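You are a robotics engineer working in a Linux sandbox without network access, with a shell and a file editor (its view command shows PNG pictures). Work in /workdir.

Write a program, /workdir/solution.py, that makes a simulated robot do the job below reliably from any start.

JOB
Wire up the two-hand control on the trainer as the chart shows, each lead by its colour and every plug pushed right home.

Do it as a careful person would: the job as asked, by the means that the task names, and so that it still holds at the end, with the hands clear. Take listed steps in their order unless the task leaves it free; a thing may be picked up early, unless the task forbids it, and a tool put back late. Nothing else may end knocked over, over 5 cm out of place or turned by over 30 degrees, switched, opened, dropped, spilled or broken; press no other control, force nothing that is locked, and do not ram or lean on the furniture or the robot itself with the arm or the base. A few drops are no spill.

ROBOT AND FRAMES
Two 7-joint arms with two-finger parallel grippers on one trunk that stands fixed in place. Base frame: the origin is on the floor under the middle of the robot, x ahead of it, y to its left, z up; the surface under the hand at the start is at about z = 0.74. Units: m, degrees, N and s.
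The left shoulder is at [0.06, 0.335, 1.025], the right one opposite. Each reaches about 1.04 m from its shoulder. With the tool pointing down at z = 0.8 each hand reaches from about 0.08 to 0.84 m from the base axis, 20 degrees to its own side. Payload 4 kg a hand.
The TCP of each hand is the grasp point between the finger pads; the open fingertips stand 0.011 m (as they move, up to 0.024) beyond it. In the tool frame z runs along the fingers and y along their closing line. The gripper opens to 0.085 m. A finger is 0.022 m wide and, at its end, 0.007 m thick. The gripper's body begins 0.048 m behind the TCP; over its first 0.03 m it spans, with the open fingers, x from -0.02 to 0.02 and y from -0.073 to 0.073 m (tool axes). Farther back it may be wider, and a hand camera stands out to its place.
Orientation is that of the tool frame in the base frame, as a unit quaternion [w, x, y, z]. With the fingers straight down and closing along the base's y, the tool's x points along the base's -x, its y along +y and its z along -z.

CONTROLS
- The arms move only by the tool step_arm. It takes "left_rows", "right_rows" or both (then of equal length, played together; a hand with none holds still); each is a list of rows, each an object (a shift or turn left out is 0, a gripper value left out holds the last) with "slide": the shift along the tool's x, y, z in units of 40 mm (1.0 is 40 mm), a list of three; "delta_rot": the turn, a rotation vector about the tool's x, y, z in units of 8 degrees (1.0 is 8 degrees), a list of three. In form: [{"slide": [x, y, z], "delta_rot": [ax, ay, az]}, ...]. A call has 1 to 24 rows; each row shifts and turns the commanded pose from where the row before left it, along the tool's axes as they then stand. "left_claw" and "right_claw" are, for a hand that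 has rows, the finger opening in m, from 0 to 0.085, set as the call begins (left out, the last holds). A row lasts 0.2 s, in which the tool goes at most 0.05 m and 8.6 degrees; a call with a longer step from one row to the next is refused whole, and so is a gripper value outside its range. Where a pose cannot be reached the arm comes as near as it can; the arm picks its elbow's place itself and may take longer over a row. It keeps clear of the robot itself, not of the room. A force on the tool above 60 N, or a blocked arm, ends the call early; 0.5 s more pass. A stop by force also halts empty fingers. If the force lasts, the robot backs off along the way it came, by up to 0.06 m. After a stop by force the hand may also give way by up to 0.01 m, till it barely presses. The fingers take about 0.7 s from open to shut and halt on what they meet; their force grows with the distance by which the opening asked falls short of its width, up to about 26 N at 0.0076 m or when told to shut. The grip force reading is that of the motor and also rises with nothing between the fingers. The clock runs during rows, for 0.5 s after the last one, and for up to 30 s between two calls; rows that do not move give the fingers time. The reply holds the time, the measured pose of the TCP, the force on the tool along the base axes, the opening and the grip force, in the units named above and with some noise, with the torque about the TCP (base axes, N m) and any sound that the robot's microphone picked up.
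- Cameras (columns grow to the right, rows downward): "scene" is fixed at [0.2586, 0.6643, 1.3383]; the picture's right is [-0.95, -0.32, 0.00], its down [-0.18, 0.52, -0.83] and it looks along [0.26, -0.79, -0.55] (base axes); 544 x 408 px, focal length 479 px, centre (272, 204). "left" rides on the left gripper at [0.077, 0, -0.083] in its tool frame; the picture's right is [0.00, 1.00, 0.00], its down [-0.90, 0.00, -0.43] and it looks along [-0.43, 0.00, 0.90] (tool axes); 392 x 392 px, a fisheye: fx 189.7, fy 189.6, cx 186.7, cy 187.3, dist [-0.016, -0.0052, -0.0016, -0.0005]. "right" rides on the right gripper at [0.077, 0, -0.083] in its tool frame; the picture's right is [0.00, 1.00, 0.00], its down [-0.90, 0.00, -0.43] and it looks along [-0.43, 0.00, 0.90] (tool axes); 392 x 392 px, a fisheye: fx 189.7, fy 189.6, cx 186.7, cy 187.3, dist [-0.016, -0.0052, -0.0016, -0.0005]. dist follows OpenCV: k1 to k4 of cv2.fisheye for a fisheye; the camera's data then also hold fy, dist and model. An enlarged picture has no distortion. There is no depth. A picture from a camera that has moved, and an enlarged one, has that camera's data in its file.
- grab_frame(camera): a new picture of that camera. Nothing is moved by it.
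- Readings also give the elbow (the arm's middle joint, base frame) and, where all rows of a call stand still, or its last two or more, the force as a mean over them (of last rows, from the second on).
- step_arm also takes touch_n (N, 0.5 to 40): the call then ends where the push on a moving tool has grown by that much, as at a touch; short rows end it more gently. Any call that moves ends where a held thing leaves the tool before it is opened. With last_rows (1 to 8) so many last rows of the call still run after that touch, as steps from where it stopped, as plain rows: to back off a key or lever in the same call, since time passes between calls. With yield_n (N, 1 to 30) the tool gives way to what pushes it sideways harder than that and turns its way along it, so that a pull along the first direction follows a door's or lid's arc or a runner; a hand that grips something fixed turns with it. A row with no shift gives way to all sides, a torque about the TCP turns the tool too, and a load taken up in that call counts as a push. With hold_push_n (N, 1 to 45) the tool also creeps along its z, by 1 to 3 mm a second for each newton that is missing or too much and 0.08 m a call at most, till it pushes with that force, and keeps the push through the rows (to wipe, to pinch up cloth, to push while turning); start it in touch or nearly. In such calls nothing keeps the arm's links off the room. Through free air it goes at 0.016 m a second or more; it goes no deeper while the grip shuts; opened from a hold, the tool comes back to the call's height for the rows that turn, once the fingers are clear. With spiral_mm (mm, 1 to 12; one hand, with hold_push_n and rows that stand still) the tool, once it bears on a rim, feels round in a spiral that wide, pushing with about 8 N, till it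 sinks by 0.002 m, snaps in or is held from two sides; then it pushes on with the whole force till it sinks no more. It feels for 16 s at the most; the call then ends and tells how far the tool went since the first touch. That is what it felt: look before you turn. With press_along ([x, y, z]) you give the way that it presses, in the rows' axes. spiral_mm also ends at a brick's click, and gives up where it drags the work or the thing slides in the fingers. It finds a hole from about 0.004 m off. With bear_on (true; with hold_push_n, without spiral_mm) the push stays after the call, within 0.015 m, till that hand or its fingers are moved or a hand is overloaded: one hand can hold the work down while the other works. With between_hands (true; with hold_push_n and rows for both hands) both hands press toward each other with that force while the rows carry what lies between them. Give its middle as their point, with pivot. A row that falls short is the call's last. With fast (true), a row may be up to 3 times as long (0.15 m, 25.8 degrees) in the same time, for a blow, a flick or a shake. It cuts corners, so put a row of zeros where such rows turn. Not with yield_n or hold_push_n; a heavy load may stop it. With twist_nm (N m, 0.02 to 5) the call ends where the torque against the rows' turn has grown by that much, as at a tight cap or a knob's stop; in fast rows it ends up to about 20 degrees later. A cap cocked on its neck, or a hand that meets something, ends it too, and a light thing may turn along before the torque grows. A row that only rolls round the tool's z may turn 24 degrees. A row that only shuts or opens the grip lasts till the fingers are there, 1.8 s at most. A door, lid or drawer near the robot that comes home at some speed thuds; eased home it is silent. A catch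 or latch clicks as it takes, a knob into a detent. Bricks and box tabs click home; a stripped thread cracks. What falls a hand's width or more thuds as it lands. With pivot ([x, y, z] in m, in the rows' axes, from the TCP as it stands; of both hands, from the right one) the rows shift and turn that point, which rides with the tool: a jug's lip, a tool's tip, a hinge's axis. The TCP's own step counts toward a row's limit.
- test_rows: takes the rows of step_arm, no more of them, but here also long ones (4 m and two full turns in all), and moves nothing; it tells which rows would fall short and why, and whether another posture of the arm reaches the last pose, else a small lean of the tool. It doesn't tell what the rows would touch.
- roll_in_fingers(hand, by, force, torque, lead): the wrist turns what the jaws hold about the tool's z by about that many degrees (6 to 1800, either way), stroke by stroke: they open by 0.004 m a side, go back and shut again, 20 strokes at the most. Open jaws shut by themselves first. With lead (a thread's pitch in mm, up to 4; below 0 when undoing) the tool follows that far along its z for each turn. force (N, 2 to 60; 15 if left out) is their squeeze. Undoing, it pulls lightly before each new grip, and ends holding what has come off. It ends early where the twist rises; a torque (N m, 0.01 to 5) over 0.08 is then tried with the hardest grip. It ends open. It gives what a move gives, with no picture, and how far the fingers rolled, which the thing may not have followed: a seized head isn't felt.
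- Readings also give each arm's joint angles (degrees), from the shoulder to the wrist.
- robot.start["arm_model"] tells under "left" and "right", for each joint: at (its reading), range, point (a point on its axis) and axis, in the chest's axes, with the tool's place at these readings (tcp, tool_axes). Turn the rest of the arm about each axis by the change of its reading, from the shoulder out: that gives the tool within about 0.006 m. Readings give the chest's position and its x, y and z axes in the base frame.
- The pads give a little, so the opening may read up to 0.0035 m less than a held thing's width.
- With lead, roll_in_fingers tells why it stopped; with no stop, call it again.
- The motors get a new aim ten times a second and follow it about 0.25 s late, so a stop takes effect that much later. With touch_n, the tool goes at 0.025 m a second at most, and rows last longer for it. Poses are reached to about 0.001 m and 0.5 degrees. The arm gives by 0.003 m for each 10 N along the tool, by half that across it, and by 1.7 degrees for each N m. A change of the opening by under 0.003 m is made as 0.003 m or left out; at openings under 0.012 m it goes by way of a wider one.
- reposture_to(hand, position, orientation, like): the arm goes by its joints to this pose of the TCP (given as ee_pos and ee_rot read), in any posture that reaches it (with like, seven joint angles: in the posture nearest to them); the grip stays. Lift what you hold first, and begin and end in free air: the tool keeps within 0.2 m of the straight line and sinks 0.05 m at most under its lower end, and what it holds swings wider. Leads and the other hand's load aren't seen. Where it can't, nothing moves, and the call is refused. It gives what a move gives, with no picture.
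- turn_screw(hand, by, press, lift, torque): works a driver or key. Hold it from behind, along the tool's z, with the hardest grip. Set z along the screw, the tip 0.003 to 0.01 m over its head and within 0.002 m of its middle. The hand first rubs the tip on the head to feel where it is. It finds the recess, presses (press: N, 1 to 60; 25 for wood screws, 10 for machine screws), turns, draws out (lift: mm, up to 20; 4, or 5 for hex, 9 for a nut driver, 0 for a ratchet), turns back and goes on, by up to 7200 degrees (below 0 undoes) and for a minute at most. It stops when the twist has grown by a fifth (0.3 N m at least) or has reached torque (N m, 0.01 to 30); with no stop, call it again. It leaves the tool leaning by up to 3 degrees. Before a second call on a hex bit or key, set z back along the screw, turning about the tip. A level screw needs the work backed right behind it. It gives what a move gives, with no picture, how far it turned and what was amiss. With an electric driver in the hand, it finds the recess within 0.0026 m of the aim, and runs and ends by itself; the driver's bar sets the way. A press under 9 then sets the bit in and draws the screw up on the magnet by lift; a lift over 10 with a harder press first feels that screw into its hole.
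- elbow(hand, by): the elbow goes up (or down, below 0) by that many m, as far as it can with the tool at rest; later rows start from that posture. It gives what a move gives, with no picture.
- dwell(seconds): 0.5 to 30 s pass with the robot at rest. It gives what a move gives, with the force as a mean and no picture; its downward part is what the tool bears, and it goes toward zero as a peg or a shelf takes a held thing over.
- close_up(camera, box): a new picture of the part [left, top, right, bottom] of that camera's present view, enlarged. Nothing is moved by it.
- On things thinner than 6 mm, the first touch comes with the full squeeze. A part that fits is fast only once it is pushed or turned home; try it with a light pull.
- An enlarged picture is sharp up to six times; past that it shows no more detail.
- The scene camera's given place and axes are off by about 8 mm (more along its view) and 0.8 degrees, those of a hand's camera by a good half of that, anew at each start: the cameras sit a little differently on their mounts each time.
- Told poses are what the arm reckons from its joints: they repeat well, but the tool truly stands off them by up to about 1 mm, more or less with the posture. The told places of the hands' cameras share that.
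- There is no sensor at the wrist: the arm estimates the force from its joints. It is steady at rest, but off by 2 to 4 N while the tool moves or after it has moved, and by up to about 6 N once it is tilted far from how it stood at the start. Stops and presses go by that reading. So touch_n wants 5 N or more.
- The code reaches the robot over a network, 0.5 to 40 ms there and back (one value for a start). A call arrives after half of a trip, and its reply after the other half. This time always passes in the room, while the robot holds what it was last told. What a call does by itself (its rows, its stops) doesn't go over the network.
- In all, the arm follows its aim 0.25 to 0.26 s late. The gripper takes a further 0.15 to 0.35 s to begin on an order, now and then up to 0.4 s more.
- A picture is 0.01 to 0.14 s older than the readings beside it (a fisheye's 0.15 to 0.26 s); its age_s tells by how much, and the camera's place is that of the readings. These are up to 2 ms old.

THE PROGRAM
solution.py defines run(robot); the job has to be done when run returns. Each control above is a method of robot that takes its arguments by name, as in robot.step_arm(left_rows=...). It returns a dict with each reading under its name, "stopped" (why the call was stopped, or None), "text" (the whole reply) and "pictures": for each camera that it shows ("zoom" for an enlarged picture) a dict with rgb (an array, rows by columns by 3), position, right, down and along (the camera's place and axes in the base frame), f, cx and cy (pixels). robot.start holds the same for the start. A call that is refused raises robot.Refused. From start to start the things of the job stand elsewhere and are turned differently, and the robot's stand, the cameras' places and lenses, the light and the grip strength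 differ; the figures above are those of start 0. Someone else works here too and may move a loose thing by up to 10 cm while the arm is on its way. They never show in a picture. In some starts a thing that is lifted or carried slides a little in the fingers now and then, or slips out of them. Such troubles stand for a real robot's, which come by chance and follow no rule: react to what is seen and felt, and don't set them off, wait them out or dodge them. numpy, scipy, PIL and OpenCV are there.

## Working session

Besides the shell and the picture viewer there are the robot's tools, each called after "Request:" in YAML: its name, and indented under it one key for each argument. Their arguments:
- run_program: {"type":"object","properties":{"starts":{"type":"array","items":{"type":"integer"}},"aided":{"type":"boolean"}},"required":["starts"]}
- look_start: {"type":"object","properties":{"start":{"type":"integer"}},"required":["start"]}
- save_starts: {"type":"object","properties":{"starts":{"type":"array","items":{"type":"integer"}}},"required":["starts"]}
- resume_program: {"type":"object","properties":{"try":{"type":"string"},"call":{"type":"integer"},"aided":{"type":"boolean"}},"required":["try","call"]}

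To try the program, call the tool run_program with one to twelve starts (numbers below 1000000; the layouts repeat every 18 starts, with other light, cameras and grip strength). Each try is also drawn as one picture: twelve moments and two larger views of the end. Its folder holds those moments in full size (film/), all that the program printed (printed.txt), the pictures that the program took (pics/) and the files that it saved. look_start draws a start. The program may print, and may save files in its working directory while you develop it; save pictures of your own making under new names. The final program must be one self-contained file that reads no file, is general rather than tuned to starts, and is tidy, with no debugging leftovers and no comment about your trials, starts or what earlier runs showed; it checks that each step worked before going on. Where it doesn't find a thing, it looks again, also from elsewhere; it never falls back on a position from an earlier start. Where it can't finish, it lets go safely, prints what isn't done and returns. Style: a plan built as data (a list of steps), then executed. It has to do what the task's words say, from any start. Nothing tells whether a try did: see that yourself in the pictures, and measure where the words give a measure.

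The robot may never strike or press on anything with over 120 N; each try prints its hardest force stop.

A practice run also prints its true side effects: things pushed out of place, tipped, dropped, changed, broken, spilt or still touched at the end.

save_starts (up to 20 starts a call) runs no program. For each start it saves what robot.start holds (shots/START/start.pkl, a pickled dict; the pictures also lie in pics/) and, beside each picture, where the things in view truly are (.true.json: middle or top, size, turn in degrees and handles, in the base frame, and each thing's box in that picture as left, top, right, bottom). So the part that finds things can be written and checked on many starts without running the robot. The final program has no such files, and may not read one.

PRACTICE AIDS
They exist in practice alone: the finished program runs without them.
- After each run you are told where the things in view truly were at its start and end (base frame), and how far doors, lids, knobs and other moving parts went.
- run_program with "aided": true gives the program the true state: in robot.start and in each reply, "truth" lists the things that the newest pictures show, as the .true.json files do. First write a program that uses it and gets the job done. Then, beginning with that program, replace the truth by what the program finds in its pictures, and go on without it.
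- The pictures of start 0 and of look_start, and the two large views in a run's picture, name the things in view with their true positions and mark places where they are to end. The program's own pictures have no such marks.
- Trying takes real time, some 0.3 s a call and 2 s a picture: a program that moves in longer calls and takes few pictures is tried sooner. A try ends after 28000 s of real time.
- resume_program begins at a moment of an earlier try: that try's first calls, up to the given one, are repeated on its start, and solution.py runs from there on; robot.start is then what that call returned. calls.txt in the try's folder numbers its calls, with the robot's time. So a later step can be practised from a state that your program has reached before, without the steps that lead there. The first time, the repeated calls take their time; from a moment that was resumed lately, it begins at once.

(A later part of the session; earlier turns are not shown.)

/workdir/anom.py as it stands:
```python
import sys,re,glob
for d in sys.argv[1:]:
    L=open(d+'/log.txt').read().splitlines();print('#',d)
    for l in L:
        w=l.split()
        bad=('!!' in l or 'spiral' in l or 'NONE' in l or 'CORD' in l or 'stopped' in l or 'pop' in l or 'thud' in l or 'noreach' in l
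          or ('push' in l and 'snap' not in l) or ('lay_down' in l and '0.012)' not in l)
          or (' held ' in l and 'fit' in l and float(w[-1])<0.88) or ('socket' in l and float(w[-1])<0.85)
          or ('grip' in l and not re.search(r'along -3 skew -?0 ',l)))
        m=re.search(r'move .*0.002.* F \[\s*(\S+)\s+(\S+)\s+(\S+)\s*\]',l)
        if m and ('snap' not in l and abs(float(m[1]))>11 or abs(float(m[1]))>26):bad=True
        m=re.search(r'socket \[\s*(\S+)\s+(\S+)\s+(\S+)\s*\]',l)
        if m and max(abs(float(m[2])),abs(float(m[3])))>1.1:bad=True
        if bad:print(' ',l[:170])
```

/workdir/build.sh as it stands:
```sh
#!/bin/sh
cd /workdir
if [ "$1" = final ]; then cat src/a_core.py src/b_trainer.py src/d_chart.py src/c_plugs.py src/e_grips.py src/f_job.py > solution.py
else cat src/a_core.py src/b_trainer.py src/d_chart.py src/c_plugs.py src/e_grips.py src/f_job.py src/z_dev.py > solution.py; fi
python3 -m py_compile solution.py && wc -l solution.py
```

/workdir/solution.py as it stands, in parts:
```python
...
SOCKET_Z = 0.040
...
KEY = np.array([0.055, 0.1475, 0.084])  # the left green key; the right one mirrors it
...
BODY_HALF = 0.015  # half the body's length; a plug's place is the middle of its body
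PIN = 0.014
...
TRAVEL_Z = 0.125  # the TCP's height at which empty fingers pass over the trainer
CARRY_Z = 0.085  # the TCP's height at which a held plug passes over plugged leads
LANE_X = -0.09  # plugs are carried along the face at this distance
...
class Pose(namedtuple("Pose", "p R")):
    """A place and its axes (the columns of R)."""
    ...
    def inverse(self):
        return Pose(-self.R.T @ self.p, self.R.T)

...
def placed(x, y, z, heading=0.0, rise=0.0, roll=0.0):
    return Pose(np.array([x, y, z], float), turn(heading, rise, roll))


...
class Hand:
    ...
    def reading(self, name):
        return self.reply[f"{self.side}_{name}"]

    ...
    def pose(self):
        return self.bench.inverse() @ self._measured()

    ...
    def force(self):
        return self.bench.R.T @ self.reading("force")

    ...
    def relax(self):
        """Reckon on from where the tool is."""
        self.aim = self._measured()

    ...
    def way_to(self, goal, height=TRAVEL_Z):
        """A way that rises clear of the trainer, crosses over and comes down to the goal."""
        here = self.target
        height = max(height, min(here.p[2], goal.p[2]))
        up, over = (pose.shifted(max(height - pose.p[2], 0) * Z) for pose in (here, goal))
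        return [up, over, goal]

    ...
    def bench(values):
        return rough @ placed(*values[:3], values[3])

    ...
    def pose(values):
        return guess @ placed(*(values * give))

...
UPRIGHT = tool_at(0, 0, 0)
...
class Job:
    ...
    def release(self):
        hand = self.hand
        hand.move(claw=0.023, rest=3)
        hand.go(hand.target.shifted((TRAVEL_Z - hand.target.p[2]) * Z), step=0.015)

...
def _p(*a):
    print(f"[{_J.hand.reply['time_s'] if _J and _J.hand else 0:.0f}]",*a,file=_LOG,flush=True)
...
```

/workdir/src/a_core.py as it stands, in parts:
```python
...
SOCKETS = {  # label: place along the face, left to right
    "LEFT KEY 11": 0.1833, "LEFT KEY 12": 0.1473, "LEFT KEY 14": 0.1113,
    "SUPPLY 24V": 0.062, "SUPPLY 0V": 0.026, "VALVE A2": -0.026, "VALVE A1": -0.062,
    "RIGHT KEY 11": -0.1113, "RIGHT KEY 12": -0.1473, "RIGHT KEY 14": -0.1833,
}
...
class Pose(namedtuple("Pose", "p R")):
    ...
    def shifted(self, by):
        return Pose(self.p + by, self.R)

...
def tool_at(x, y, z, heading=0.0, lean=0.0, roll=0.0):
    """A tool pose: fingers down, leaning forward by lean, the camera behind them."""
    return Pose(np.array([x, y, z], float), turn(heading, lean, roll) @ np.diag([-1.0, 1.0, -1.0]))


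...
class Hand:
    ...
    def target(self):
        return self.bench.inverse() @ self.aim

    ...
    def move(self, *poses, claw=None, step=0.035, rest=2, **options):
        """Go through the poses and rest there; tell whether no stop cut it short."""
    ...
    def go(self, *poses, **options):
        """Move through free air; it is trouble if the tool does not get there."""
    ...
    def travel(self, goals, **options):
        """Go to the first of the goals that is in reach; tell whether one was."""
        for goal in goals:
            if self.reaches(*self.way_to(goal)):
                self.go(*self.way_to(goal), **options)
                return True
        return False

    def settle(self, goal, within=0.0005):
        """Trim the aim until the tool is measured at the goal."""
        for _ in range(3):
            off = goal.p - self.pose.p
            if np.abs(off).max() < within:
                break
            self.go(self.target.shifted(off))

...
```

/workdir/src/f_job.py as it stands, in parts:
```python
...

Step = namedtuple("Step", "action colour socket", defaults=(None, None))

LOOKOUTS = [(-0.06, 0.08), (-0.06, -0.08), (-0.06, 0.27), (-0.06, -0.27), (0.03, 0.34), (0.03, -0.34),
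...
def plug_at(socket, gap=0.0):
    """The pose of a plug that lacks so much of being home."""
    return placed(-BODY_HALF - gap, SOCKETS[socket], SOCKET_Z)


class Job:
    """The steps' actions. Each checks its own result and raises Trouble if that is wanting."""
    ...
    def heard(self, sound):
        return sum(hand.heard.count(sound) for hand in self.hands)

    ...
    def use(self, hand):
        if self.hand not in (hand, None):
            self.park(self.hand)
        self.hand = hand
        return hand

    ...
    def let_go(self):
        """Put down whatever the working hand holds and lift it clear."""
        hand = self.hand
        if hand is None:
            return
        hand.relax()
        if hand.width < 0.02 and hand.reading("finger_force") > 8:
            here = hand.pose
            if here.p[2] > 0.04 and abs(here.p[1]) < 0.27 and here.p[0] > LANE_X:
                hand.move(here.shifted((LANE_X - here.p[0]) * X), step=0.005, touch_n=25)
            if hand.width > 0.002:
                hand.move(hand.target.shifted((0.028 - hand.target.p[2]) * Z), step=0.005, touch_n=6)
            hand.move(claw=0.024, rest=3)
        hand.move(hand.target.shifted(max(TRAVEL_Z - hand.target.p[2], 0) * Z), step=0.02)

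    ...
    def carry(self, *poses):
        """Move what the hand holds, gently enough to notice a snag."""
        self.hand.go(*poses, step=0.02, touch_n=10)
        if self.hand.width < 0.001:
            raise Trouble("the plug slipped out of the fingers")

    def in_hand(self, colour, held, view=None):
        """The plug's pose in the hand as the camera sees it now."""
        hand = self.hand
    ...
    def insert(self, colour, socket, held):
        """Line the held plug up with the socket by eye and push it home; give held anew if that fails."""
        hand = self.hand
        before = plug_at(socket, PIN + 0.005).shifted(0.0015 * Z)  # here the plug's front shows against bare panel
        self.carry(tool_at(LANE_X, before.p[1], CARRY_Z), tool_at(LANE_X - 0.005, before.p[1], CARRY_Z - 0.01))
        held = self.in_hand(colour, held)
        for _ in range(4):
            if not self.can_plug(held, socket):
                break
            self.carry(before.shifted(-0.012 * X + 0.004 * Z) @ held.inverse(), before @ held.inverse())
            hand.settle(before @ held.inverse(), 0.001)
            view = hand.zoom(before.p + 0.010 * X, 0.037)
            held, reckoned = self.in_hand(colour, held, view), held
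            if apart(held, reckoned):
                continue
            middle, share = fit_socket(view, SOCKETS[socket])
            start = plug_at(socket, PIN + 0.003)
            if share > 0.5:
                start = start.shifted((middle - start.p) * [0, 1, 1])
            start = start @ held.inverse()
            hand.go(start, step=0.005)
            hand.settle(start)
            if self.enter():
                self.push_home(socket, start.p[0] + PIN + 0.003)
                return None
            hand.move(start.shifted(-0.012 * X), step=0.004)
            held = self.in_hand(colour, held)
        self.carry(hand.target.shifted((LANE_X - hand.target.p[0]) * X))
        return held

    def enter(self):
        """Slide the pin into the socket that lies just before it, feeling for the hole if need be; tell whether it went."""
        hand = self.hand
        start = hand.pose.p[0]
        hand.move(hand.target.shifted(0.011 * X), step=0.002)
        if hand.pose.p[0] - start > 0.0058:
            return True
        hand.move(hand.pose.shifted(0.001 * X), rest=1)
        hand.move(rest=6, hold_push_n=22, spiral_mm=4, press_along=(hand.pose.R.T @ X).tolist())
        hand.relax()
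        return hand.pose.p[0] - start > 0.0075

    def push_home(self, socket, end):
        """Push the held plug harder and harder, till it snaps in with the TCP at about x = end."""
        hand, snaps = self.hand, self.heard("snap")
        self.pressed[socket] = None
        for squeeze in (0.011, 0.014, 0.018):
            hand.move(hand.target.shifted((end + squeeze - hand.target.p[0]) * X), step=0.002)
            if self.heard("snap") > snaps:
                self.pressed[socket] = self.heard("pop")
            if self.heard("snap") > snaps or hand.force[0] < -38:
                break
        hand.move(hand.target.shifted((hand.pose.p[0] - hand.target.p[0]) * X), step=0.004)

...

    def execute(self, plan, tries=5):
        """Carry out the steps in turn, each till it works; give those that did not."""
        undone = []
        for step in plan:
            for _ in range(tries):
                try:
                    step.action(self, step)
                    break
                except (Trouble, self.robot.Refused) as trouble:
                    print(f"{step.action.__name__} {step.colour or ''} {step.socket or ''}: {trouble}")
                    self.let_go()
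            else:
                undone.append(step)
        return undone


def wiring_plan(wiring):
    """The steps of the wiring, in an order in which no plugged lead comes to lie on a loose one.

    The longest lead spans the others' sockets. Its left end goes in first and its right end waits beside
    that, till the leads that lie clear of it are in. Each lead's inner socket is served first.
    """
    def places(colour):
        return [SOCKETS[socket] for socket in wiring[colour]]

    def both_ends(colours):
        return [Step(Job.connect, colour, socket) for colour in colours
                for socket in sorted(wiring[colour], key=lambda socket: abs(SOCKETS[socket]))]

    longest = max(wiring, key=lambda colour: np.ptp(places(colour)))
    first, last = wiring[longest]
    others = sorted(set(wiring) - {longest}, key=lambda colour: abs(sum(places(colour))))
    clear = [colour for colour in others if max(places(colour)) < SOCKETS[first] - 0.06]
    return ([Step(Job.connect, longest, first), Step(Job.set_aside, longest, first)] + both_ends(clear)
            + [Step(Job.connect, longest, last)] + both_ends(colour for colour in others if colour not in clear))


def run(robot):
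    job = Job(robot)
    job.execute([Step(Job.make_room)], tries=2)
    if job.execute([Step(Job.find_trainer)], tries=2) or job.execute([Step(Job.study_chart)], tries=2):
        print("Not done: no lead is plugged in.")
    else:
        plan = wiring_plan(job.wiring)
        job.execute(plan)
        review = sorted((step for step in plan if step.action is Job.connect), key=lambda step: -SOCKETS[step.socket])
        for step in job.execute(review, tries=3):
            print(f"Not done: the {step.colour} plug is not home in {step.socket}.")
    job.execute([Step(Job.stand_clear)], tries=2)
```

```bash
cd /workdir && python3 - <<'EOF'
s=open('src/f_job.py').read()
def rep(a,b):
    global s
    assert s.count(a)==1,(s.count(a),a)
    s=s.replace(a,b)
rep('''        hand = self.hand
        for x, y, z, lean in ((0, 0, 0.22, 55), (0, 0.1, 0.24, 50), (0, -0.1, 0.24, 50), (-0.04, 0, 0.27, 40)):
            if hand.travel([tool_at(x, y, z, 0, lean)]):
''','''        outlooks = ((0, 0, 0.22, 55), (0, 0.1, 0.24, 50), (0, -0.1, 0.24, 50), (0.02, 0, 0.24, 65), (-0.04, 0, 0.27, 40))
        for hand, (x, y, z, lean) in itertools.product(self.hands, outlooks):
            if self.use(hand).travel([tool_at(x, y, z, 0, lean)]):
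''')
rep('''        self.hand.go(*poses, step=0.02, touch_n=10)
        if self.hand.width < 0.001:
''','''        self.hand.go(*poses, step=0.02, touch_n=10)
        self.check_hold()

    def check_hold(self):
        if self.hand.width < 0.001:
''')
rep('''            hand.settle(start)
            if self.enter():
''','''            hand.settle(start)
            self.pressed[socket] = None
            if self.enter():
''')
rep('''        hand.move(hand.target.shifted(0.011 * X), step=0.002)
''','''        hand.move(hand.target.shifted(0.011 * X), step=0.002)
        self.check_hold()
''')
rep('''        hand, snaps = self.hand, self.heard("snap")
        self.pressed[socket] = None
''','''        hand, snaps = self.hand, self.heard("snap")
''')
rep('''Step = namedtuple("Step", "action colour socket", defaults=(None, None))
''','''class Step(namedtuple("Step", "action colour socket", defaults=(None, None))):
    """An action of the Job, with the lead and the socket that it concerns."""

    def __str__(self):
        return " ".join(filter(None, [self.action.__name__.replace("_", " "), self.colour, self.socket]))

''')
a=s.index("    def execute(self, plan");b=s.index("def wiring_plan")
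s=s[:a]+'''    def execute(self, plan, tries, halt=False):
        """Carry out the steps in turn, each till it works; give those that did not. With halt, the first one ends it."""
        undone = []
        for step in plan:
            for _ in range(tries):
                try:
                    step.action(self, step)
                    break
                except (Trouble, self.robot.Refused, ValueError) as trouble:
                    print(f"{step}: {trouble}")
                    self.let_go()
            else:
                undone.append(step)
                if halt:
                    break
        return undone


# ----------------------------------------------------------------------------------------
# The plan
# ----------------------------------------------------------------------------------------

SURVEY = [Step(Job.make_room), Step(Job.find_trainer), Step(Job.study_chart)]
FINISH = [Step(Job.stand_clear)]


'''+s[b:]
rep("key=lambda socket: abs(SOCKETS[socket]))]","key=lambda socket: abs(SOCKETS[socket] - 0.001))]")
a=s.index("def run(robot)")
s=s[:a]+'''def review_plan(wiring):
    """A last look at every plug, from left to right, which also mends what has come loose."""
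    return [Step(Job.connect, colour, socket) for socket in SOCKETS for colour in wiring if socket in wiring[colour]]


def run(robot):
    job = Job(robot)
    if job.execute(SURVEY, tries=3, halt=True):
        print("Not done: no lead is plugged in.")
    else:
        job.execute(wiring_plan(job.wiring), tries=5)
        for step in job.execute(review_plan(job.wiring), tries=3):
            print(f"Not done: the {step.colour} plug is not home in {step.socket}.")
    if job.execute(FINISH, tries=2):
        print("Not done: the hands are not clear.")
'''
open('src/f_job.py','w').write(s)
EOF
grep -n "pressed" src/f_job.py; grep -n "make_room" -A4 src/f_job.py | head; grep -n "0.001))\]" src/f_job.py
```

```text
38:        self.pressed = {}  # socket: the count of pops heard when its plug went home, None if it has not yet
296:            self.pressed[socket] = None
324:                self.pressed[socket] = self.heard("pop")
348:        """Whether the plug is right home. One that only sticks in the socket is pressed anew, lastly from behind."""
356:            if gap < 0.001 and self.pressed[socket] == self.heard("pop"):
368:                self.pressed[socket] = self.heard("pop")
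373:        if socket in self.pressed and self.is_home(colour, socket):
58:    def make_room(self, step):
59-        for hand in self.hands:
60-            self.park(hand)
61-
62-    def use(self, hand):
--
424:SURVEY = [Step(Job.make_room), Step(Job.find_trainer), Step(Job.study_chart)]
425-FINISH = [Step(Job.stand_clear)]
426-
427-
439:                for socket in sorted(wiring[colour], key=lambda socket: abs(SOCKETS[socket] - 0.001))]
```

```bash
cd /workdir && sed -i 's/abs(SOCKETS\[socket\] - 0.001))\]/abs(SOCKETS[socket]))]/' src/f_job.py && cat > src/z_inject.py <<'EOF'

_WEAK={'SUPPLY 0V':3,'RIGHT KEY 11':3,'LEFT KEY 11':1}
_push=Job.push_home
def _weak(s,socket,end):
    if _WEAK.get(socket,0)>0:
        _WEAK[socket]-=1;h=s.hand
        h.move(h.target.shifted((end+0.001-h.target.p[0])*X),step=0.002)
        if 'snap' in h.reply['text']:s.pressed[socket]=s.heard('pop')
        h.move(h.target.shifted((h.pose.p[0]-h.target.p[0])*X),step=0.004);_p('INJECT weak',socket)
    else:_push(s,socket,end)
Job.push_home=_weak
_DROP={('blue','VALVE A2'):'lane',('yellow','VALVE A1'):'socket',('red','SUPPLY 24V'):'socket'}
_insert=Job.insert
def _ins(s,colour,socket,held):
    k=_DROP.pop((colour,socket),None);h=s.hand
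    if k:
        s.carry(tool_at(LANE_X,SOCKETS[socket],CARRY_Z))
        if k=='socket':s.carry(plug_at(socket,PIN+0.005)@held.inverse())
        h.move(claw=0.025,rest=3);h.move(claw=0.0,rest=4);_p('INJECT drop',k)
        s.check_hold()
    return _insert(s,colour,socket,held)
Job.insert=_ins
EOF
./build.sh && cat src/z_inject.py >> solution.py && python3 -m py_compile solution.py
```

```text
1308 solution.py
```

Request:
run_program:
  starts: [58,45,29]

```text
start 58: the program ran to its end; ended at 789 s after 591 calls; force stops 0; side effects: none; picture: runs/020_start58/film.png
truly, at the start (base frame, m): red patch lead middle [0.251, 0.248, 0.743]; red patch plug middle [0.295, 0.169, 0.746], turned -124.0 degrees; red patch plug middle [0.34, 0.235, 0.746], turned -125.0 degrees; black patch lead middle [0.267, -0.013, 0.742]; black patch plug middle [0.316, 0.115, 0.746], turned -68.0 degrees; black patch plug middle [0.392, -0.07, 0.746], turned -68.0 degrees; yellow patch lead middle [0.311, -0.309, 0.743]; yellow patch plug middle [0.393, -0.346, 0.746], turned -88.0 degrees; yellow patch plug middle [0.391, -0.266, 0.746], turned -88.0 degrees; blue patch lead middle [0.282, -0.223, 0.743]; blue patch plug middle [0.366, -0.228, 0.746], turned -73.0 degrees; blue patch plug middle [0.348, -0.171, 0.746], turned -73.0 degrees; right trainer key middle [0.525, -0.217, 0.822], slid to -0.0 (shut 0.0, open 0.004); left trainer key middle [0.525, 0.078, 0.822], slid to -0.0 (shut 0.0, open 0.004); wiring chart middle [0.741, -0.087, 0.873], turned -71.0 degrees
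truly, at the end (base frame, m): red patch lead middle [0.38, 0.052, 0.769]; red patch plug middle [0.457, -0.008, 0.78], turned -90.0 degrees; red patch plug middle [0.457, 0.114, 0.779], turned -90.0 degrees; black patch lead middle [0.369, -0.069, 0.761]; black patch plug middle [0.457, 0.042, 0.78], turned -90.0 degrees; black patch plug middle [0.457, -0.181, 0.78], turned -90.0 degrees; yellow patch lead middle [0.381, -0.192, 0.767]; yellow patch plug middle [0.457, -0.253, 0.78], turned -90.0 degrees; yellow patch plug middle [0.457, -0.132, 0.78], turned -90.0 degrees; blue patch lead middle [0.38, -0.068, 0.765]; blue patch plug middle [0.457, -0.096, 0.78], turned -90.0 degrees; blue patch plug middle [0.457, -0.044, 0.78], turned -90.0 degrees; right trainer key middle [0.525, -0.217, 0.822], slid to -0.0 (shut 0.0, open 0.004); left trainer key middle [0.525, 0.078, 0.822], slid to -0.0 (shut 0.0, open 0.004); wiring chart middle [0.741, -0.087, 0.873], turned -71.0 degrees
truly, parts that move: right trainer key slides from 0 (shut) to 4 (open) mm: -0 at the start, -0 to -0 on the way, -0 at the end; left trainer key slides from 0 (shut) to 4 (open) mm: -0 at the start, -0 to -0 on the way, -0 at the end
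connect blue SUPPLY 0V: the blue plug does not go home in SUPPLY 0V
connect blue VALVE A2: the plug slipped out of the fingers
connect yellow VALVE A1: the plug slipped out of the fingers
connect red SUPPLY 24V: the plug slipped out of the fingers
seated 8 views 123 real 1676 s

start 45: the program ran to its end; ended at 806 s after 593 calls; force stops 0; side effects: none; picture: runs/020_start45/film.png
truly, at the start (base frame, m): red patch lead middle [0.382, 0.308, 0.743]; red patch plug middle [0.472, 0.312, 0.746], turned -61.0 degrees; red patch plug middle [0.434, 0.382, 0.746], turned -61.0 degrees; black patch lead middle [0.208, 0.071, 0.742]; black patch plug middle [0.32, 0.151, 0.746], turned -101.0 degrees; black patch plug middle [0.281, -0.046, 0.746], turned -101.0 degrees; yellow patch lead middle [0.34, -0.306, 0.743]; yellow patch plug middle [0.429, -0.321, 0.746], turned -73.0 degrees; yellow patch plug middle [0.406, -0.244, 0.746], turned -73.0 degrees; blue patch lead middle [0.297, -0.097, 0.743]; blue patch plug middle [0.381, -0.089, 0.746], turned -63.0 degrees; blue patch plug middle [0.355, -0.035, 0.746], turned -63.0 degrees; right trainer key middle [0.475, -0.117, 0.822], slid to -0.0 (shut 0.0, open 0.004); left trainer key middle [0.475, 0.178, 0.822], slid to -0.0 (shut 0.0, open 0.004); wiring chart middle [0.631, -0.02, 0.873], turned -93.0 degrees
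truly, at the end (base frame, m): red patch lead middle [0.33, 0.152, 0.769]; red patch plug middle [0.407, 0.092, 0.78], turned -90.0 degrees; red patch plug middle [0.407, 0.214, 0.78], turned -90.0 degrees; black patch lead middle [0.319, 0.032, 0.761]; black patch plug middle [0.407, 0.142, 0.78], turned -90.0 degrees; black patch plug middle [0.407, -0.081, 0.78], turned -90.0 degrees; yellow patch lead middle [0.331, -0.092, 0.766]; yellow patch plug middle [0.407, -0.153, 0.78], turned -90.0 degrees; yellow patch plug middle [0.407, -0.032, 0.78], turned -90.0 degrees; blue patch lead middle [0.329, 0.031, 0.769]; blue patch plug middle [0.407, 0.004, 0.78], turned -90.0 degrees; blue patch plug middle [0.407, 0.056, 0.78], turned -90.0 degrees; left trainer key middle [0.475, 0.178, 0.822], slid to -0.0 (shut 0.0, open 0.004); right trainer key middle [0.475, -0.117, 0.822], slid to -0.0 (shut 0.0, open 0.004); wiring chart middle [0.631, -0.02, 0.873], turned -93.0 degrees
truly, parts that move: right trainer key slides from 0 (shut) to 4 (open) mm: -0 at the start, -0 to -0 on the way, -0 at the end; left trainer key slides from 0 (shut) to 4 (open) mm: -0 at the start, -0 to -0 on the way, -0 at the end
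connect blue VALVE A2: the plug slipped out of the fingers
connect yellow VALVE A1: the plug slipped out of the fingers
connect black RIGHT KEY 11: the black plug does not go home in RIGHT KEY 11
connect red SUPPLY 24V: the plug slipped out of the fingers
seated 8 views 123 real 1749 s

start 29: the program ran to its end; ended at 776 s after 569 calls; force stops 0; side effects: none; picture: runs/020_start29/film.png
truly, at the start (base frame, m): red patch lead middle [0.36, 0.292, 0.743]; red patch plug middle [0.449, 0.28, 0.746], turned -71.0 degrees; red patch plug middle [0.424, 0.355, 0.746], turned -71.0 degrees; black patch lead middle [0.265, 0.113, 0.742]; black patch plug middle [0.387, 0.176, 0.746], turned -109.0 degrees; black patch plug middle [0.321, -0.013, 0.746], turned -109.0 degrees; yellow patch lead middle [0.406, -0.26, 0.743]; yellow patch plug middle [0.466, -0.327, 0.746], turned -112.0 degrees; yellow patch plug middle [0.496, -0.253, 0.746], turned -112.0 degrees; blue patch lead middle [0.345, -0.027, 0.745]; blue patch plug middle [0.395, -0.049, 0.746], turned -119.0 degrees; blue patch plug middle [0.424, 0.004, 0.746], turned -119.0 degrees; right trainer key middle [0.525, -0.118, 0.822], slid to -0.0 (shut 0.0, open 0.004); left trainer key middle [0.525, 0.177, 0.822], slid to -0.0 (shut 0.0, open 0.004); wiring chart middle [0.741, 0.066, 0.873], turned -86.0 degrees
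truly, at the end (base frame, m): red patch lead middle [0.38, 0.152, 0.769]; red patch plug middle [0.457, 0.092, 0.78], turned -90.0 degrees; red patch plug middle [0.457, 0.214, 0.78], turned -90.0 degrees; black patch lead middle [0.369, 0.031, 0.761]; black patch plug middle [0.457, 0.141, 0.78], turned -90.0 degrees; black patch plug middle [0.457, -0.082, 0.78], turned -90.0 degrees; yellow patch lead middle [0.381, -0.092, 0.766]; yellow patch plug middle [0.457, -0.153, 0.78], turned -90.0 degrees; yellow patch plug middle [0.457, -0.032, 0.78], turned -90.0 degrees; blue patch lead middle [0.407, -0.007, 0.77]; blue patch plug middle [0.457, 0.004, 0.78], turned -90.0 degrees; blue patch plug middle [0.457, 0.056, 0.78], turned -89.0 degrees; left trainer key middle [0.525, 0.177, 0.822], slid to -0.0 (shut 0.0, open 0.004); right trainer key middle [0.525, -0.118, 0.822], slid to -0.0 (shut 0.0, open 0.004); wiring chart middle [0.741, 0.066, 0.873], turned -86.0 degrees
truly, parts that move: right trainer key slides from 0 (shut) to 4 (open) mm: -0 at the start, -0 to -0 on the way, -0 at the end; left trainer key slides from 0 (shut) to 4 (open) mm: -0 at the start, -0 to -0 on the way, -0 at the end
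connect blue VALVE A2: the plug slipped out of the fingers
connect yellow VALVE A1: the plug slipped out of the fingers
connect red SUPPLY 24V: the plug slipped out of the fingers
seated 8 views 119 real 1771 s
```

```bash
cd /workdir && for r in 58 45; do echo "### $r"; awk '/== connect blue SUPPLY 0V/{f=1} /== connect blue VALVE/{f=0} f' runs/020_start$r/log.txt | grep -v park | head -48| cut -c1-170; done
```

```text
### 58
[129] == connect blue SUPPLY 0V
[139] search ('blue', 1) ['(-122.9,-101.2,6.5 h20.0 r0.0)', '(-104.9,-158.2,6.5 h20.0 r0.0)']
[141]   fit v28 blue  (-123.6,-101.5,6.7 h17.4 r1.0) 1.00
[141]   fit v28 blue  (-105.9,-158.6,7.1 h17.3 r-0.6) 0.82
[141]   fit v28 blue  (-107.0,-148.3,35.2 h8.6 r-23.5) 0.56
[141]   fit v28 blue  (-105.8,-158.5,7.3 h13.9 r-9.5) 0.77
[141]   fit v28 blue  (-106.9,-148.1,35.7 h10.0 r-20.6) 0.55
[141]   fit v28 blue  (-106.3,-147.4,37.0 h15.7 r-5.7) 0.52
[141]   fit v28 blue  (-105.8,-147.2,37.3 h17.7 r0.4) 0.52
[141]   fit v28 blue  (-106.6,-148.0,35.8 h9.9 r-19.9) 0.55
[141]   fit v28 blue  (-123.6,-101.5,6.7 h17.4 r1.1) 1.00
[141] grip right (-123.6,-101.5,6.7 h17.4 r1.1) along -3 skew 0 lean -1 roll 0 w 29 z 25.7 
[145]   fit v30 blue  (-123.6,-101.6,6.8 h17.4 r-0.3) 1.00
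[152] held (3.3,0.0,-19.1 h0.0 r-0.5) 0.0132
[159]   fit v31 blue held (3.6,0.5,-19.2 h0.1 r-0.7) 1.00
[163]   fit v32 blue held (3.6,-0.0,-19.1 h0.1 r-0.5) 1.00
[163]   socket [-0.   0.2  0.7] 1.00
[164] start (-35.6,26.1,59.5 h-0.0 r0.7)
[166]   move right {'step': 0.002} (-27.6,26.1,59.1 h0.1 r0.2) F [-7.1 -0.8  1.8] w 0.0127  
[168]   move right {'step': 0.002} (-23.2,26.1,59.5 h0.1 r0.1) F [-11.9  -2.3   5.1] w 0.0127  
[169] INJECT weak SUPPLY 0V
[174]   fit v33 blue  (-19.7,26.0,40.1 h0.1 r-0.2) 1.00
[184]   move right {'step': 0.002} (-22.2,25.7,59.0 h0.4 r-0.1) F [-9.7  1.2  5.2] w 0.0132  
[185] INJECT weak SUPPLY 0V
[190]   fit v34 blue  (-20.2,26.1,40.1 h0.4 r-0.2) 1.00
[197]   move right {'step': 0.002} (-23.1,26.0,58.8 h0.3 r-0.3) F [-9.4 -2.   5.5] w 0.0132  
[198] INJECT weak SUPPLY 0V
[203]   fit v35 blue  (-20.1,26.3,40.1 h-0.1 r-0.2) 1.00
[211]   move right {'step': 0.002} (-45.8,26.8,57.7 h0.7 r-1.4) F [-23.3  -2.5   4.8] w 0.008  
[212]   move right {'step': 0.002} (-45.5,26.8,57.5 h0.8 r-1.7) F [-27.7  -2.2   6.2] w 0.008  
[214]   move right {'step': 0.002} (-45.3,26.9,57.4 h0.9 r-2.0) F [-33.4  -3.8   8. ] w 0.008  
[216] push  end (-46.2,26.3,58.1 h0.3 r0.0) ff 24.2
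[220]   fit v36 blue  (-19.8,26.0,40.3 h0.0 r-0.2) 1.00
[228]   move right {'step': 0.002} (-45.5,27.0,57.6 h0.5 r-1.5) F [-25.2  -2.5   5.7] w 0.008  
[230]   move right {'step': 0.002} (-45.4,27.1,57.4 h0.5 r-1.7) F [-28.5  -2.5   6.5] w 0.008  
[231]   move right {'step': 0.002} (-45.1,27.2,57.3 h0.6 r-2.1) F [-35.2  -3.7   8.8] w 0.008  
[233] push  end (-45.9,26.8,57.9 h0.2 r-0.1) ff 23.8
[238]   fit v37 blue  (-19.0,26.0,40.4 h-0.3 r-0.3) 1.00
[238] !! let_go the blue plug does not go home in SUPPLY 0V
[240] == connect blue SUPPLY 0V
[241]   fit v38 blue  (-19.8,26.3,40.4 h-0.3 r-0.3) 1.00
[252]   move right {'step': 0.002} (-17.3,26.5,58.7 h-0.0 r-1.0) F [-18.5  -2.1   5.6] w 0.0132  ['heard: snap']
[254] push snap end (-17.5,26.5,58.4 h-0.3 r-0.3) ff 24.0
[258]   fit v39 blue  (-14.4,26.3,40.2 h-0.5 r-0.4) 1.00
[770] == connect blue SUPPLY 0V
[778]   fit v118 blue  (-14.5,26.1,40.0 h-0.2 r-0.2) 1.00
### 45
[114] == connect blue SUPPLY 0V
[124] search ('blue', 1) ['(-64.2,-64.5,6.5 h30.0 r0.0)', '(-36.2,-120.5,6.5 h20.0 r0.0)']
[132]   fit v28 blue  (-66.8,-66.0,6.3 h26.5 r0.3) 0.99
[132]   fit v28 blue  (-66.8,-66.0,6.3 h26.5 r0.3) 0.99
[132] grip left (-66.8,-66.0,6.3 h26.5 r0.3) along -3 skew 0 lean -0 roll 1 w 29 z 25.7 
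[136]   fit v30 blue  (-67.3,-65.7,6.8 h26.5 r-0.2) 1.00
[145] held (2.5,0.0,-19.5 h0.0 r-0.5) 0.0128
[150]   fit v31 blue held (2.5,0.5,-19.8 h0.2 r-0.7) 1.00
[154]   fit v32 blue held (2.6,0.8,-19.6 h0.2 r-0.5) 1.00
[154]   socket [-0.   0.7  0.5] 1.00
[155] start (-34.5,25.5,59.9 h-0.5 r0.9)
[157]   move left {'step': 0.002} (-26.8,26.0,59.6 h-0.6 r0.3) F [-5.4  0.4 -0.9] w 0.0128  
[159]   move left {'step': 0.002} (-22.3,25.8,59.7 h-0.5 r0.2) F [-8.5  1.7  1. ] w 0.0128  
[160] INJECT weak SUPPLY 0V
[164]   fit v33 blue  (-20.1,26.4,39.9 h-0.3 r-0.2) 1.00
[172]   move left {'step': 0.002} (-22.5,26.1,59.2 h-0.5 r-0.3) F [-8.7 -0.3  2.2] w 0.0132  
[174] INJECT weak SUPPLY 0V
[178]   fit v34 blue  (-19.7,26.6,39.9 h-0.3 r-0.2) 1.00
[185]   move left {'step': 0.002} (-22.7,26.2,58.9 h-0.5 r-0.3) F [-9.2 -0.1  1.8] w 0.0132  
[186] INJECT weak SUPPLY 0V
[190]   fit v35 blue  (-19.7,26.5,39.9 h-0.4 r-0.2) 1.00
[201]   move left {'step': 0.002} (-45.7,25.7,57.2 h-0.8 r-1.5) F [-23.3   3.3   1.8] w 0.008  
[202]   move left {'step': 0.002} (-45.5,25.7,57.2 h-0.9 r-1.8) F [-27.2   3.5   1.5] w 0.008  
[203]   move left {'step': 0.002} (-45.3,25.7,57.0 h-0.9 r-2.2) F [-32.4   3.2   2.7] w 0.008  
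[205] push  end (-46.0,25.8,58.4 h-0.3 r0.1) ff 27.0
[210]   fit v36 blue  (-19.2,26.1,39.9 h-0.2 r-0.1) 1.00
[220]   move left {'step': 0.002} (-45.3,26.1,57.5 h-0.6 r-1.6) F [-22.    2.1   1.1] w 0.008  
[221]   move left {'step': 0.002} (-44.9,26.1,57.4 h-0.8 r-1.9) F [-26.6   1.5   2.2] w 0.008  
[222]   move left {'step': 0.002} (-40.8,25.6,58.3 h-0.7 r-1.8) F [-26.3   2.1   3.8] w 0.008  ['heard: snap']
[224] push snap end (-41.3,26.0,58.9 h-0.3 r0.0) ff 26.8
[229]   fit v37 blue  (-14.7,26.3,40.1 h-0.4 r-0.5) 1.00
[787] == connect blue SUPPLY 0V
[788]   fit v118 blue  (-14.6,26.3,40.1 h-0.4 r-0.4) 1.00
```

```bash
cd /workdir && awk '/== connect black RIGHT KEY 11/{f=1} /== connect red/{f=0} f' runs/020_start45/log.txt | grep -v park | head -48| cut -c1-170; python3 anom.py runs/020_start58 runs/020_start29 | grep -v "move .*0.002"
```

```text
[477] == connect black RIGHT KEY 11
[479] search ('black', -1) ['(-101.8,70.8,6.5 h20.0 r0.0)', '(-238.8,106.8,6.5 h60.0 r0.0)', '(-238.8,-271.2,6.5 h-60.0 r-0.0)']
[483]   fit v79 black  (-103.0,72.0,6.5 h21.8 r1.9) 0.98
[483]   fit v79 black  (-103.0,72.0,6.4 h21.8 r1.9) 0.98
[483] grip right (-103.0,72.0,6.4 h21.8 r1.9) along -3 skew 0 lean -2 roll 1 w 29 z 25.7 
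[487]   fit v81 black  (-103.1,72.5,5.8 h21.9 r1.9) 1.00
[495] held (2.9,0.0,-19.4 h0.0 r2.3) 0.0128
[503]   fit v82 black held (2.9,-0.0,-19.4 h0.0 r2.0) 1.00
[508]   fit v83 black held (2.8,0.1,-19.7 h-0.1 r1.7) 1.00
[508]   socket [-0.1  0.4  0.3] 1.00
[510] start (-34.7,-111.3,60.3 h0.1 r-2.1)
[512]   move right {'step': 0.002} (-26.0,-111.1,59.7 h0.4 r-1.9) F [-5.1  0.2 -0.9] w 0.0128  
[514]   move right {'step': 0.002} (-22.3,-111.0,59.6 h0.4 r-2.2) F [-7.4 -1.4  1.6] w 0.0128  
[515] INJECT weak RIGHT KEY 11
[520]   fit v84 black  (-21.2,-110.9,39.9 h-0.1 r-0.1) 1.00
[529]   move right {'step': 0.002} (-23.2,-111.0,59.1 h0.3 r-0.3) F [-8.  -0.7  3.6] w 0.0132  
[531] INJECT weak RIGHT KEY 11
[535]   fit v85 black  (-21.2,-111.3,39.8 h0.1 r-0.2) 1.00
[543]   move right {'step': 0.002} (-23.8,-110.9,59.3 h0.3 r-0.5) F [-8.5 -0.   2. ] w 0.0132  
[544] INJECT weak RIGHT KEY 11
[549]   fit v86 black  (-21.4,-111.1,39.8 h-0.1 r-0.1) 1.00
[561]   move right {'step': 0.002} (-45.9,-111.0,57.4 h0.5 r-1.5) F [-21.   -0.2   1.9] w 0.008  
[562]   move right {'step': 0.002} (-45.6,-111.1,57.0 h0.6 r-1.8) F [-25.5  -0.3   3.2] w 0.008  
[563]   move right {'step': 0.002} (-45.3,-111.2,56.7 h0.8 r-2.2) F [-31.   -1.3   5. ] w 0.008  
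[566] push  end (-46.3,-111.0,58.9 h-0.1 r0.1) ff 26.7
[570]   fit v87 black  (-19.6,-110.7,39.8 h-0.0 r-0.1) 1.00
[580]   move right {'step': 0.002} (-45.5,-110.9,57.6 h0.4 r-1.5) F [-21.5   0.7   4.6] w 0.008  
[581]   move right {'step': 0.002} (-45.3,-110.9,57.6 h0.5 r-1.8) F [-24.7   0.3   3.8] w 0.008  
[582]   move right {'step': 0.002} (-45.1,-110.9,57.5 h0.6 r-2.2) F [-31.8   0.3   5.4] w 0.008  
[584] push  end (-46.0,-111.0,58.7 h-0.1 r-0.1) ff 26.9
[589]   fit v88 black  (-19.5,-110.8,39.8 h-0.0 r-0.0) 0.99
[589] !! let_go the black plug does not go home in RIGHT KEY 11
[590] == connect black RIGHT KEY 11
[591]   fit v89 black  (-19.5,-110.8,39.7 h-0.0 r0.1) 1.00
[599]   move right {'step': 0.002} (-17.3,-111.0,59.1 h0.3 r-1.0) F [-16.2  -1.2   4.2] w 0.0132  ['heard: snap']
[600] push snap end (-17.7,-111.0,58.7 h0.0 r-0.1) ff 26.6
[605]   fit v90 black  (-14.7,-110.9,39.7 h-0.1 r-0.1) 0.99
[791] == connect black RIGHT KEY 11
[799]   fit v121 black  (-14.4,-111.2,39.7 h-0.2 r-0.1) 0.99
[799] == connect yellow RIGHT KEY 14
[801]   fit v122 yellow  (-14.5,-182.8,39.9 h0.1 r-0.3) 1.00
# runs/020_start58
  [216] push  end (-46.2,26.3,58.1 h0.3 r0.0) ff 24.2
  [233] push  end (-45.9,26.8,57.9 h0.2 r-0.1) ff 23.8
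  [238] !! let_go the blue plug does not go home in SUPPLY 0V
  [285] !! let_go the plug slipped out of the fingers
  [292] grip right (-28.6,-40.6,6.7 h-8.5 r1.5) along -6 skew 20 lean 9 roll 0 w 38 z 30.1 
  [306] lay_down (-0.09, np.float64(-0.03873860443820498))Traceback (most recent call last):
  File "/workdir/anom.py", line 8, in <module>
    or (' held ' in l and 'fit' in l and float(w[-1])<0.88) or ('socket' in l and float(w[-1])<0.85)
                                                                                  ~~~~~^^^^^^^
ValueError: could not convert string to float: 'socket'
```

```bash
cd /workdir && grep -n " 20[0-4]\.[0-9] s" runs/020_start58/calls.txt; cat > src/z_exp.py <<'EOF'

import pickle
np.set_printoptions(precision=1,suppress=True,linewidth=200)
def _fmt(p): return f"({p.p[0]*1000:.1f},{p.p[1]*1000:.1f},{p.p[2]*1000:.1f} h{p.heading:.1f} r{p.rise:.1f})"
def run(robot):
    D=pickle.load(open('/workdir/runs/020_start58/views.pkl','rb'))
    st=pickle.load(open('/workdir/shots/58/start.pkl','rb'))
    now=robot.dwell(seconds=0.5);robot.start=st
    job=Job(robot)
    for h in job.hands:
        d=[d for d in D if d['side']==h.side][-1];h.bench=Pose(*d['bench']);h.mount=d['mount'];h.reply=now;h.relax()
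    job.hand=job.hands[1]
    def grip(socket,gap,behind):
        hand=job.hand;tool=tool_at(-BODY_HALF-gap-behind,SOCKETS[socket],SOCKET_Z+0.019)
        hand.go(*hand.way_to(tool.shifted(0.025*Z),height=0.085),claw=0.023);hand.go(tool,step=0.005);hand.settle(tool);hand.move(claw=0.0,rest=4);return tool
    def let():
        hand=job.hand;hand.move(hand.target.shifted((hand.pose.p[0]-hand.target.p[0])*X),step=0.004);hand.move(claw=0.023,rest=3);hand.relax()
    def pull(socket):
        hand=job.hand;tool=grip(socket,0,0.003)
        for k in range(1,12):
            hand.move(hand.target.shifted(-0.002*X),step=0.002,rest=1)
            if hand.pose.p[0]<tool.p[0]-0.003:break
        gap=tool.p[0]-hand.pose.p[0]
        print('  pulled',round(gap*1000,1),k,[l for l in hand.reply['text'].splitlines() if l.startswith('heard')]);let();return 0.005
    def push(socket,gap,behind,dz,dp):
        hand=job.hand;tool=grip(socket,gap,behind);t0=hand.target;n=job.heard('snap');f0=hand.force.copy()
        pivot=Pose(np.array([t0.p[0],t0.p[1],SOCKET_Z]),np.eye(3));last=None
        for s in np.arange(0.008,0.026,0.0015):
            hand.move(pivot.shifted(s*X+dz*s*Z)@placed(0,0,0,0,dp*s*1000)@pivot.inverse()@t0,step=0.002)
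            if job.heard('snap')>n:break
            last=(_fmt(hand.pose@UPRIGHT),hand.force-f0,hand.bench.R.T@hand.reading('torque')*10)
        ok=job.heard('snap')>n
        print(hand.side,socket,'behind',behind,'dz',dz,'dp',dp,'SNAP' if ok else 'no','s %.1f'%(s*1000),'before',*(last or ()),'after',_fmt(hand.pose@UPRIGHT),hand.force-f0,flush=True)
        hand.move(t0.shifted((hand.pose.p[0]-t0.p[0])*X),step=0.004);let();return ok
    for side,socket in ((1,'SUPPLY 0V'),(0,'SUPPLY 0V')):
        job.use(job.hands[side]);gap=0.005
        if side==0:job.hand.travel([tool_at(-0.02,0.026,TRAVEL_Z)]);gap=pull(socket)
        for behind,dz,dp in ((0.003,0,0),(0.003,0.08,0.07),(0.003,0.16,0.07),(0.003,0.08,0.0),(0.027,0.08,0.08),(0.027,0.16,0.08),(0.027,0.08,0.0),(0.027,0.24,0.08)):
            if push(socket,gap,behind,dz,dp):gap=pull(socket)
        push(socket,gap,0.003,0.08,0.07)
        job.release()
EOF
ls shots | tr '\n' ' '; ./build.sh final; cat src/z_exp.py >> solution.py
```

```text
150:150 201.5 s step_arm
151:151 201.5 s test_rows
152:152 202.6 s step_arm
153:153 202.7 s close_up
154:154 204.5 s step_arm
0 1 10 11 12 13 14 15 16 17 2 26 3 35 4 40 41 42 43 44 45 46 47 48 49 5 50 51 52 53 54 55 56 57 58 6 7 8 9 1240 solution.py
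```

Request:
resume_program:
  try: "020_start58"
  call: 153

```text
start 58: the program ran to its end; ended at 683 s after 353 calls; force stops 0; side effects: none; picture: runs/021_start58/film.png
truly, at the start (base frame, m): red patch lead middle [0.251, 0.248, 0.743]; red patch plug middle [0.295, 0.169, 0.746], turned -124.0 degrees; red patch plug middle [0.34, 0.235, 0.746], turned -125.0 degrees; black patch lead middle [0.267, -0.013, 0.742]; black patch plug middle [0.316, 0.115, 0.746], turned -68.0 degrees; black patch plug middle [0.392, -0.07, 0.746], turned -68.0 degrees; yellow patch lead middle [0.311, -0.309, 0.743]; yellow patch plug middle [0.393, -0.346, 0.746], turned -88.0 degrees; yellow patch plug middle [0.391, -0.266, 0.746], turned -88.0 degrees; blue patch lead middle [0.282, -0.223, 0.743]; blue patch plug middle [0.366, -0.228, 0.746], turned -73.0 degrees; blue patch plug middle [0.348, -0.171, 0.746], turned -73.0 degrees; right trainer key middle [0.525, -0.217, 0.822], slid to -0.0 (shut 0.0, open 0.004); left trainer key middle [0.525, 0.078, 0.822], slid to -0.0 (shut 0.0, open 0.004); wiring chart middle [0.741, -0.087, 0.873], turned -71.0 degrees
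truly, at the end (base frame, m): red patch lead middle [0.251, 0.248, 0.743]; red patch plug middle [0.295, 0.169, 0.746], turned -124.0 degrees; red patch plug middle [0.34, 0.235, 0.746], turned -125.0 degrees; black patch lead middle [0.319, 0.033, 0.752]; black patch plug middle [0.457, 0.042, 0.78], turned -90.0 degrees; black patch plug middle [0.37, 0.002, 0.746], turned -67.0 degrees; yellow patch lead middle [0.311, -0.309, 0.743]; yellow patch plug middle [0.393, -0.346, 0.746], turned -88.0 degrees; yellow patch plug middle [0.391, -0.266, 0.746], turned -88.0 degrees; blue patch lead middle [0.356, -0.071, 0.754]; blue patch plug middle [0.364, -0.176, 0.746], turned -157.0 degrees; blue patch plug middle [0.457, -0.044, 0.78], turned -90.0 degrees; left trainer key middle [0.525, 0.078, 0.822], slid to -0.0 (shut 0.0, open 0.004); right trainer key middle [0.525, -0.217, 0.822], slid to -0.0 (shut 0.0, open 0.004); wiring chart middle [0.741, -0.087, 0.873], turned -71.0 degrees
truly, parts that move: right trainer key slides from 0 (shut) to 4 (open) mm: -0 at the start, -0 to -0 on the way, -0 at the end; left trainer key slides from 0 (shut) to 4 (open) mm: -0 at the start, -0 to -0 on the way, -0 at the end
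5 before (-41.3,27.0,58.3 h0.8 r-0.3) [-30.6  -1.8   1.2] [ 0.4  2.9 -0.4] after (-41.3,27.0,58.3 h0.8 r-0.3) [-30.6  -1.8   1.2]
right SUPPLY 0V behind 0.027 dz 0.16 dp 0.08 no s 24.5 before (-41.9,26.6,59.3 h0.9 r-0.6) [-29.4  -2.4  -1.5] [ 0.8  1.1 -0.5] after (-41.9,26.6,59.3 h0.9 r-0.6) [-29.4  -2.4  -1.5]
right SUPPLY 0V behind 0.027 dz 0.08 dp 0.0 no s 24.5 before (-40.9,26.9,58.1 h0.8 r-2.1) [-29.7  -2.9   1. ] [-1.6  1.5 -0.6] after (-40.9,26.9,58.1 h0.8 r-2.1) [-29.7  -2.9   1. ]
right SUPPLY 0V behind 0.027 dz 0.24 dp 0.08 no s 24.5 before (-41.4,26.4,59.9 h0.8 r-0.5) [-30.3  -2.7  -2.5] [ 0.2  2.2 -0.3] after (-41.4,26.4,59.9 h0.8 r-0.5) [-30.3  -2.7  -2.5]
right SUPPLY 0V behind 0.003 dz 0.08 dp 0.07 no s 24.5 before (-18.9,26.3,58.1 h0.4 r-0.9) [-33.2  -6.    1.7] [0.3 1.8 0.8] after (-18.9,26.3,58.1 h0.4 r-0.9) [-33.2  -6.    1.7]
  pulled 3.4 4 []
left SUPPLY 0V behind 0.003 dz 0 dp 0 no s 24.5 before (-18.2,25.8,58.5 h-0.6 r-2.2) [-30.6   9.3   8.1] [4.2 3.1 0.6] after (-18.2,25.8,58.5 h-0.6 r-2.2) [-30.6   9.3   8.1]
left SUPPLY 0V behind 0.003 dz 0.08 dp 0.07 no s 24.5 before (-19.3,25.8,59.3 h-0.5 r-0.8) [-31.2   6.6   3.9] [2.6 4.1 1.3] after (-19.3,25.8,59.3 h-0.5 r-0.8) [-31.2   6.6   3.9]
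left SUPPLY 0V behind 0.003 dz 0.16 dp 0.07 no s 24.5 before (-20.0,25.8,59.0 h-0.6 r-1.0) [-30.    6.7   0.6] [1.8 6.3 0.9] after (-20.0,25.8,59.0 h-0.6 r-1.0) [-30.    6.7   0.6]
left SUPPLY 0V behind 0.003 dz 0.08 dp 0.0 no s 24.5 before (-20.6,25.6,58.2 h-0.5 r-2.4) [-31.    8.4   4.7] [1.7 7.  1.5] after (-20.6,25.6,58.2 h-0.5 r-2.4) [-31.    8.4   4.7]
left SUPPLY 0V behind 0.027 dz 0.08 dp 0.08 no s 24.5 before (-42.5,24.0,58.6 h-1.2 r-0.6) [-29.9   4.5   0.3] [2.  3.  0.9] after (-42.5,24.0,58.6 h-1.2 r-0.6) [-29.9   4.5   0.3]
left SUPPLY 0V behind 0.027 dz 0.16 dp 0.08 no s 24.5 before (-43.0,24.7,59.2 h-0.9 r-0.5) [-29.4   3.3   0.4] [ 0.9  4.3 -0.1] after (-43.0,24.7,59.2 h-0.9 r-0.5) [-29.4   3.3   0.4]
left SUPPLY 0V behind 0.027 dz 0.08 dp 0.0 no s 24.5 before (-41.9,24.6,58.4 h-0.7 r-1.9) [-29.3   4.3   2.9] [2. 1. 1.] after (-41.9,24.6,58.4 h-0.7 r-1.9) [-29.3   4.3   2.9]
left SUPPLY 0V behind 0.027 dz 0.24 dp 0.08 no s 24.5 before (-43.4,25.3,59.8 h-1.0 r-0.5) [-29.9   4.7  -3.2] [ 1.1  4.3 -0.8] after (-43.4,25.3,59.8 h-1.0 r-0.5) [-29.9   4.7  -3.2]
left SUPPLY 0V behind 0.003 dz 0.08 dp 0.07 no s 24.5 before (-20.3,25.8,59.1 h-0.8 r-1.0) [-31.9   9.1   4.9] [2.2 4.9 0.8] after (-20.3,25.8,59.1 h-0.8 r-1.0) [-31.9   9.1   4.9]
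```

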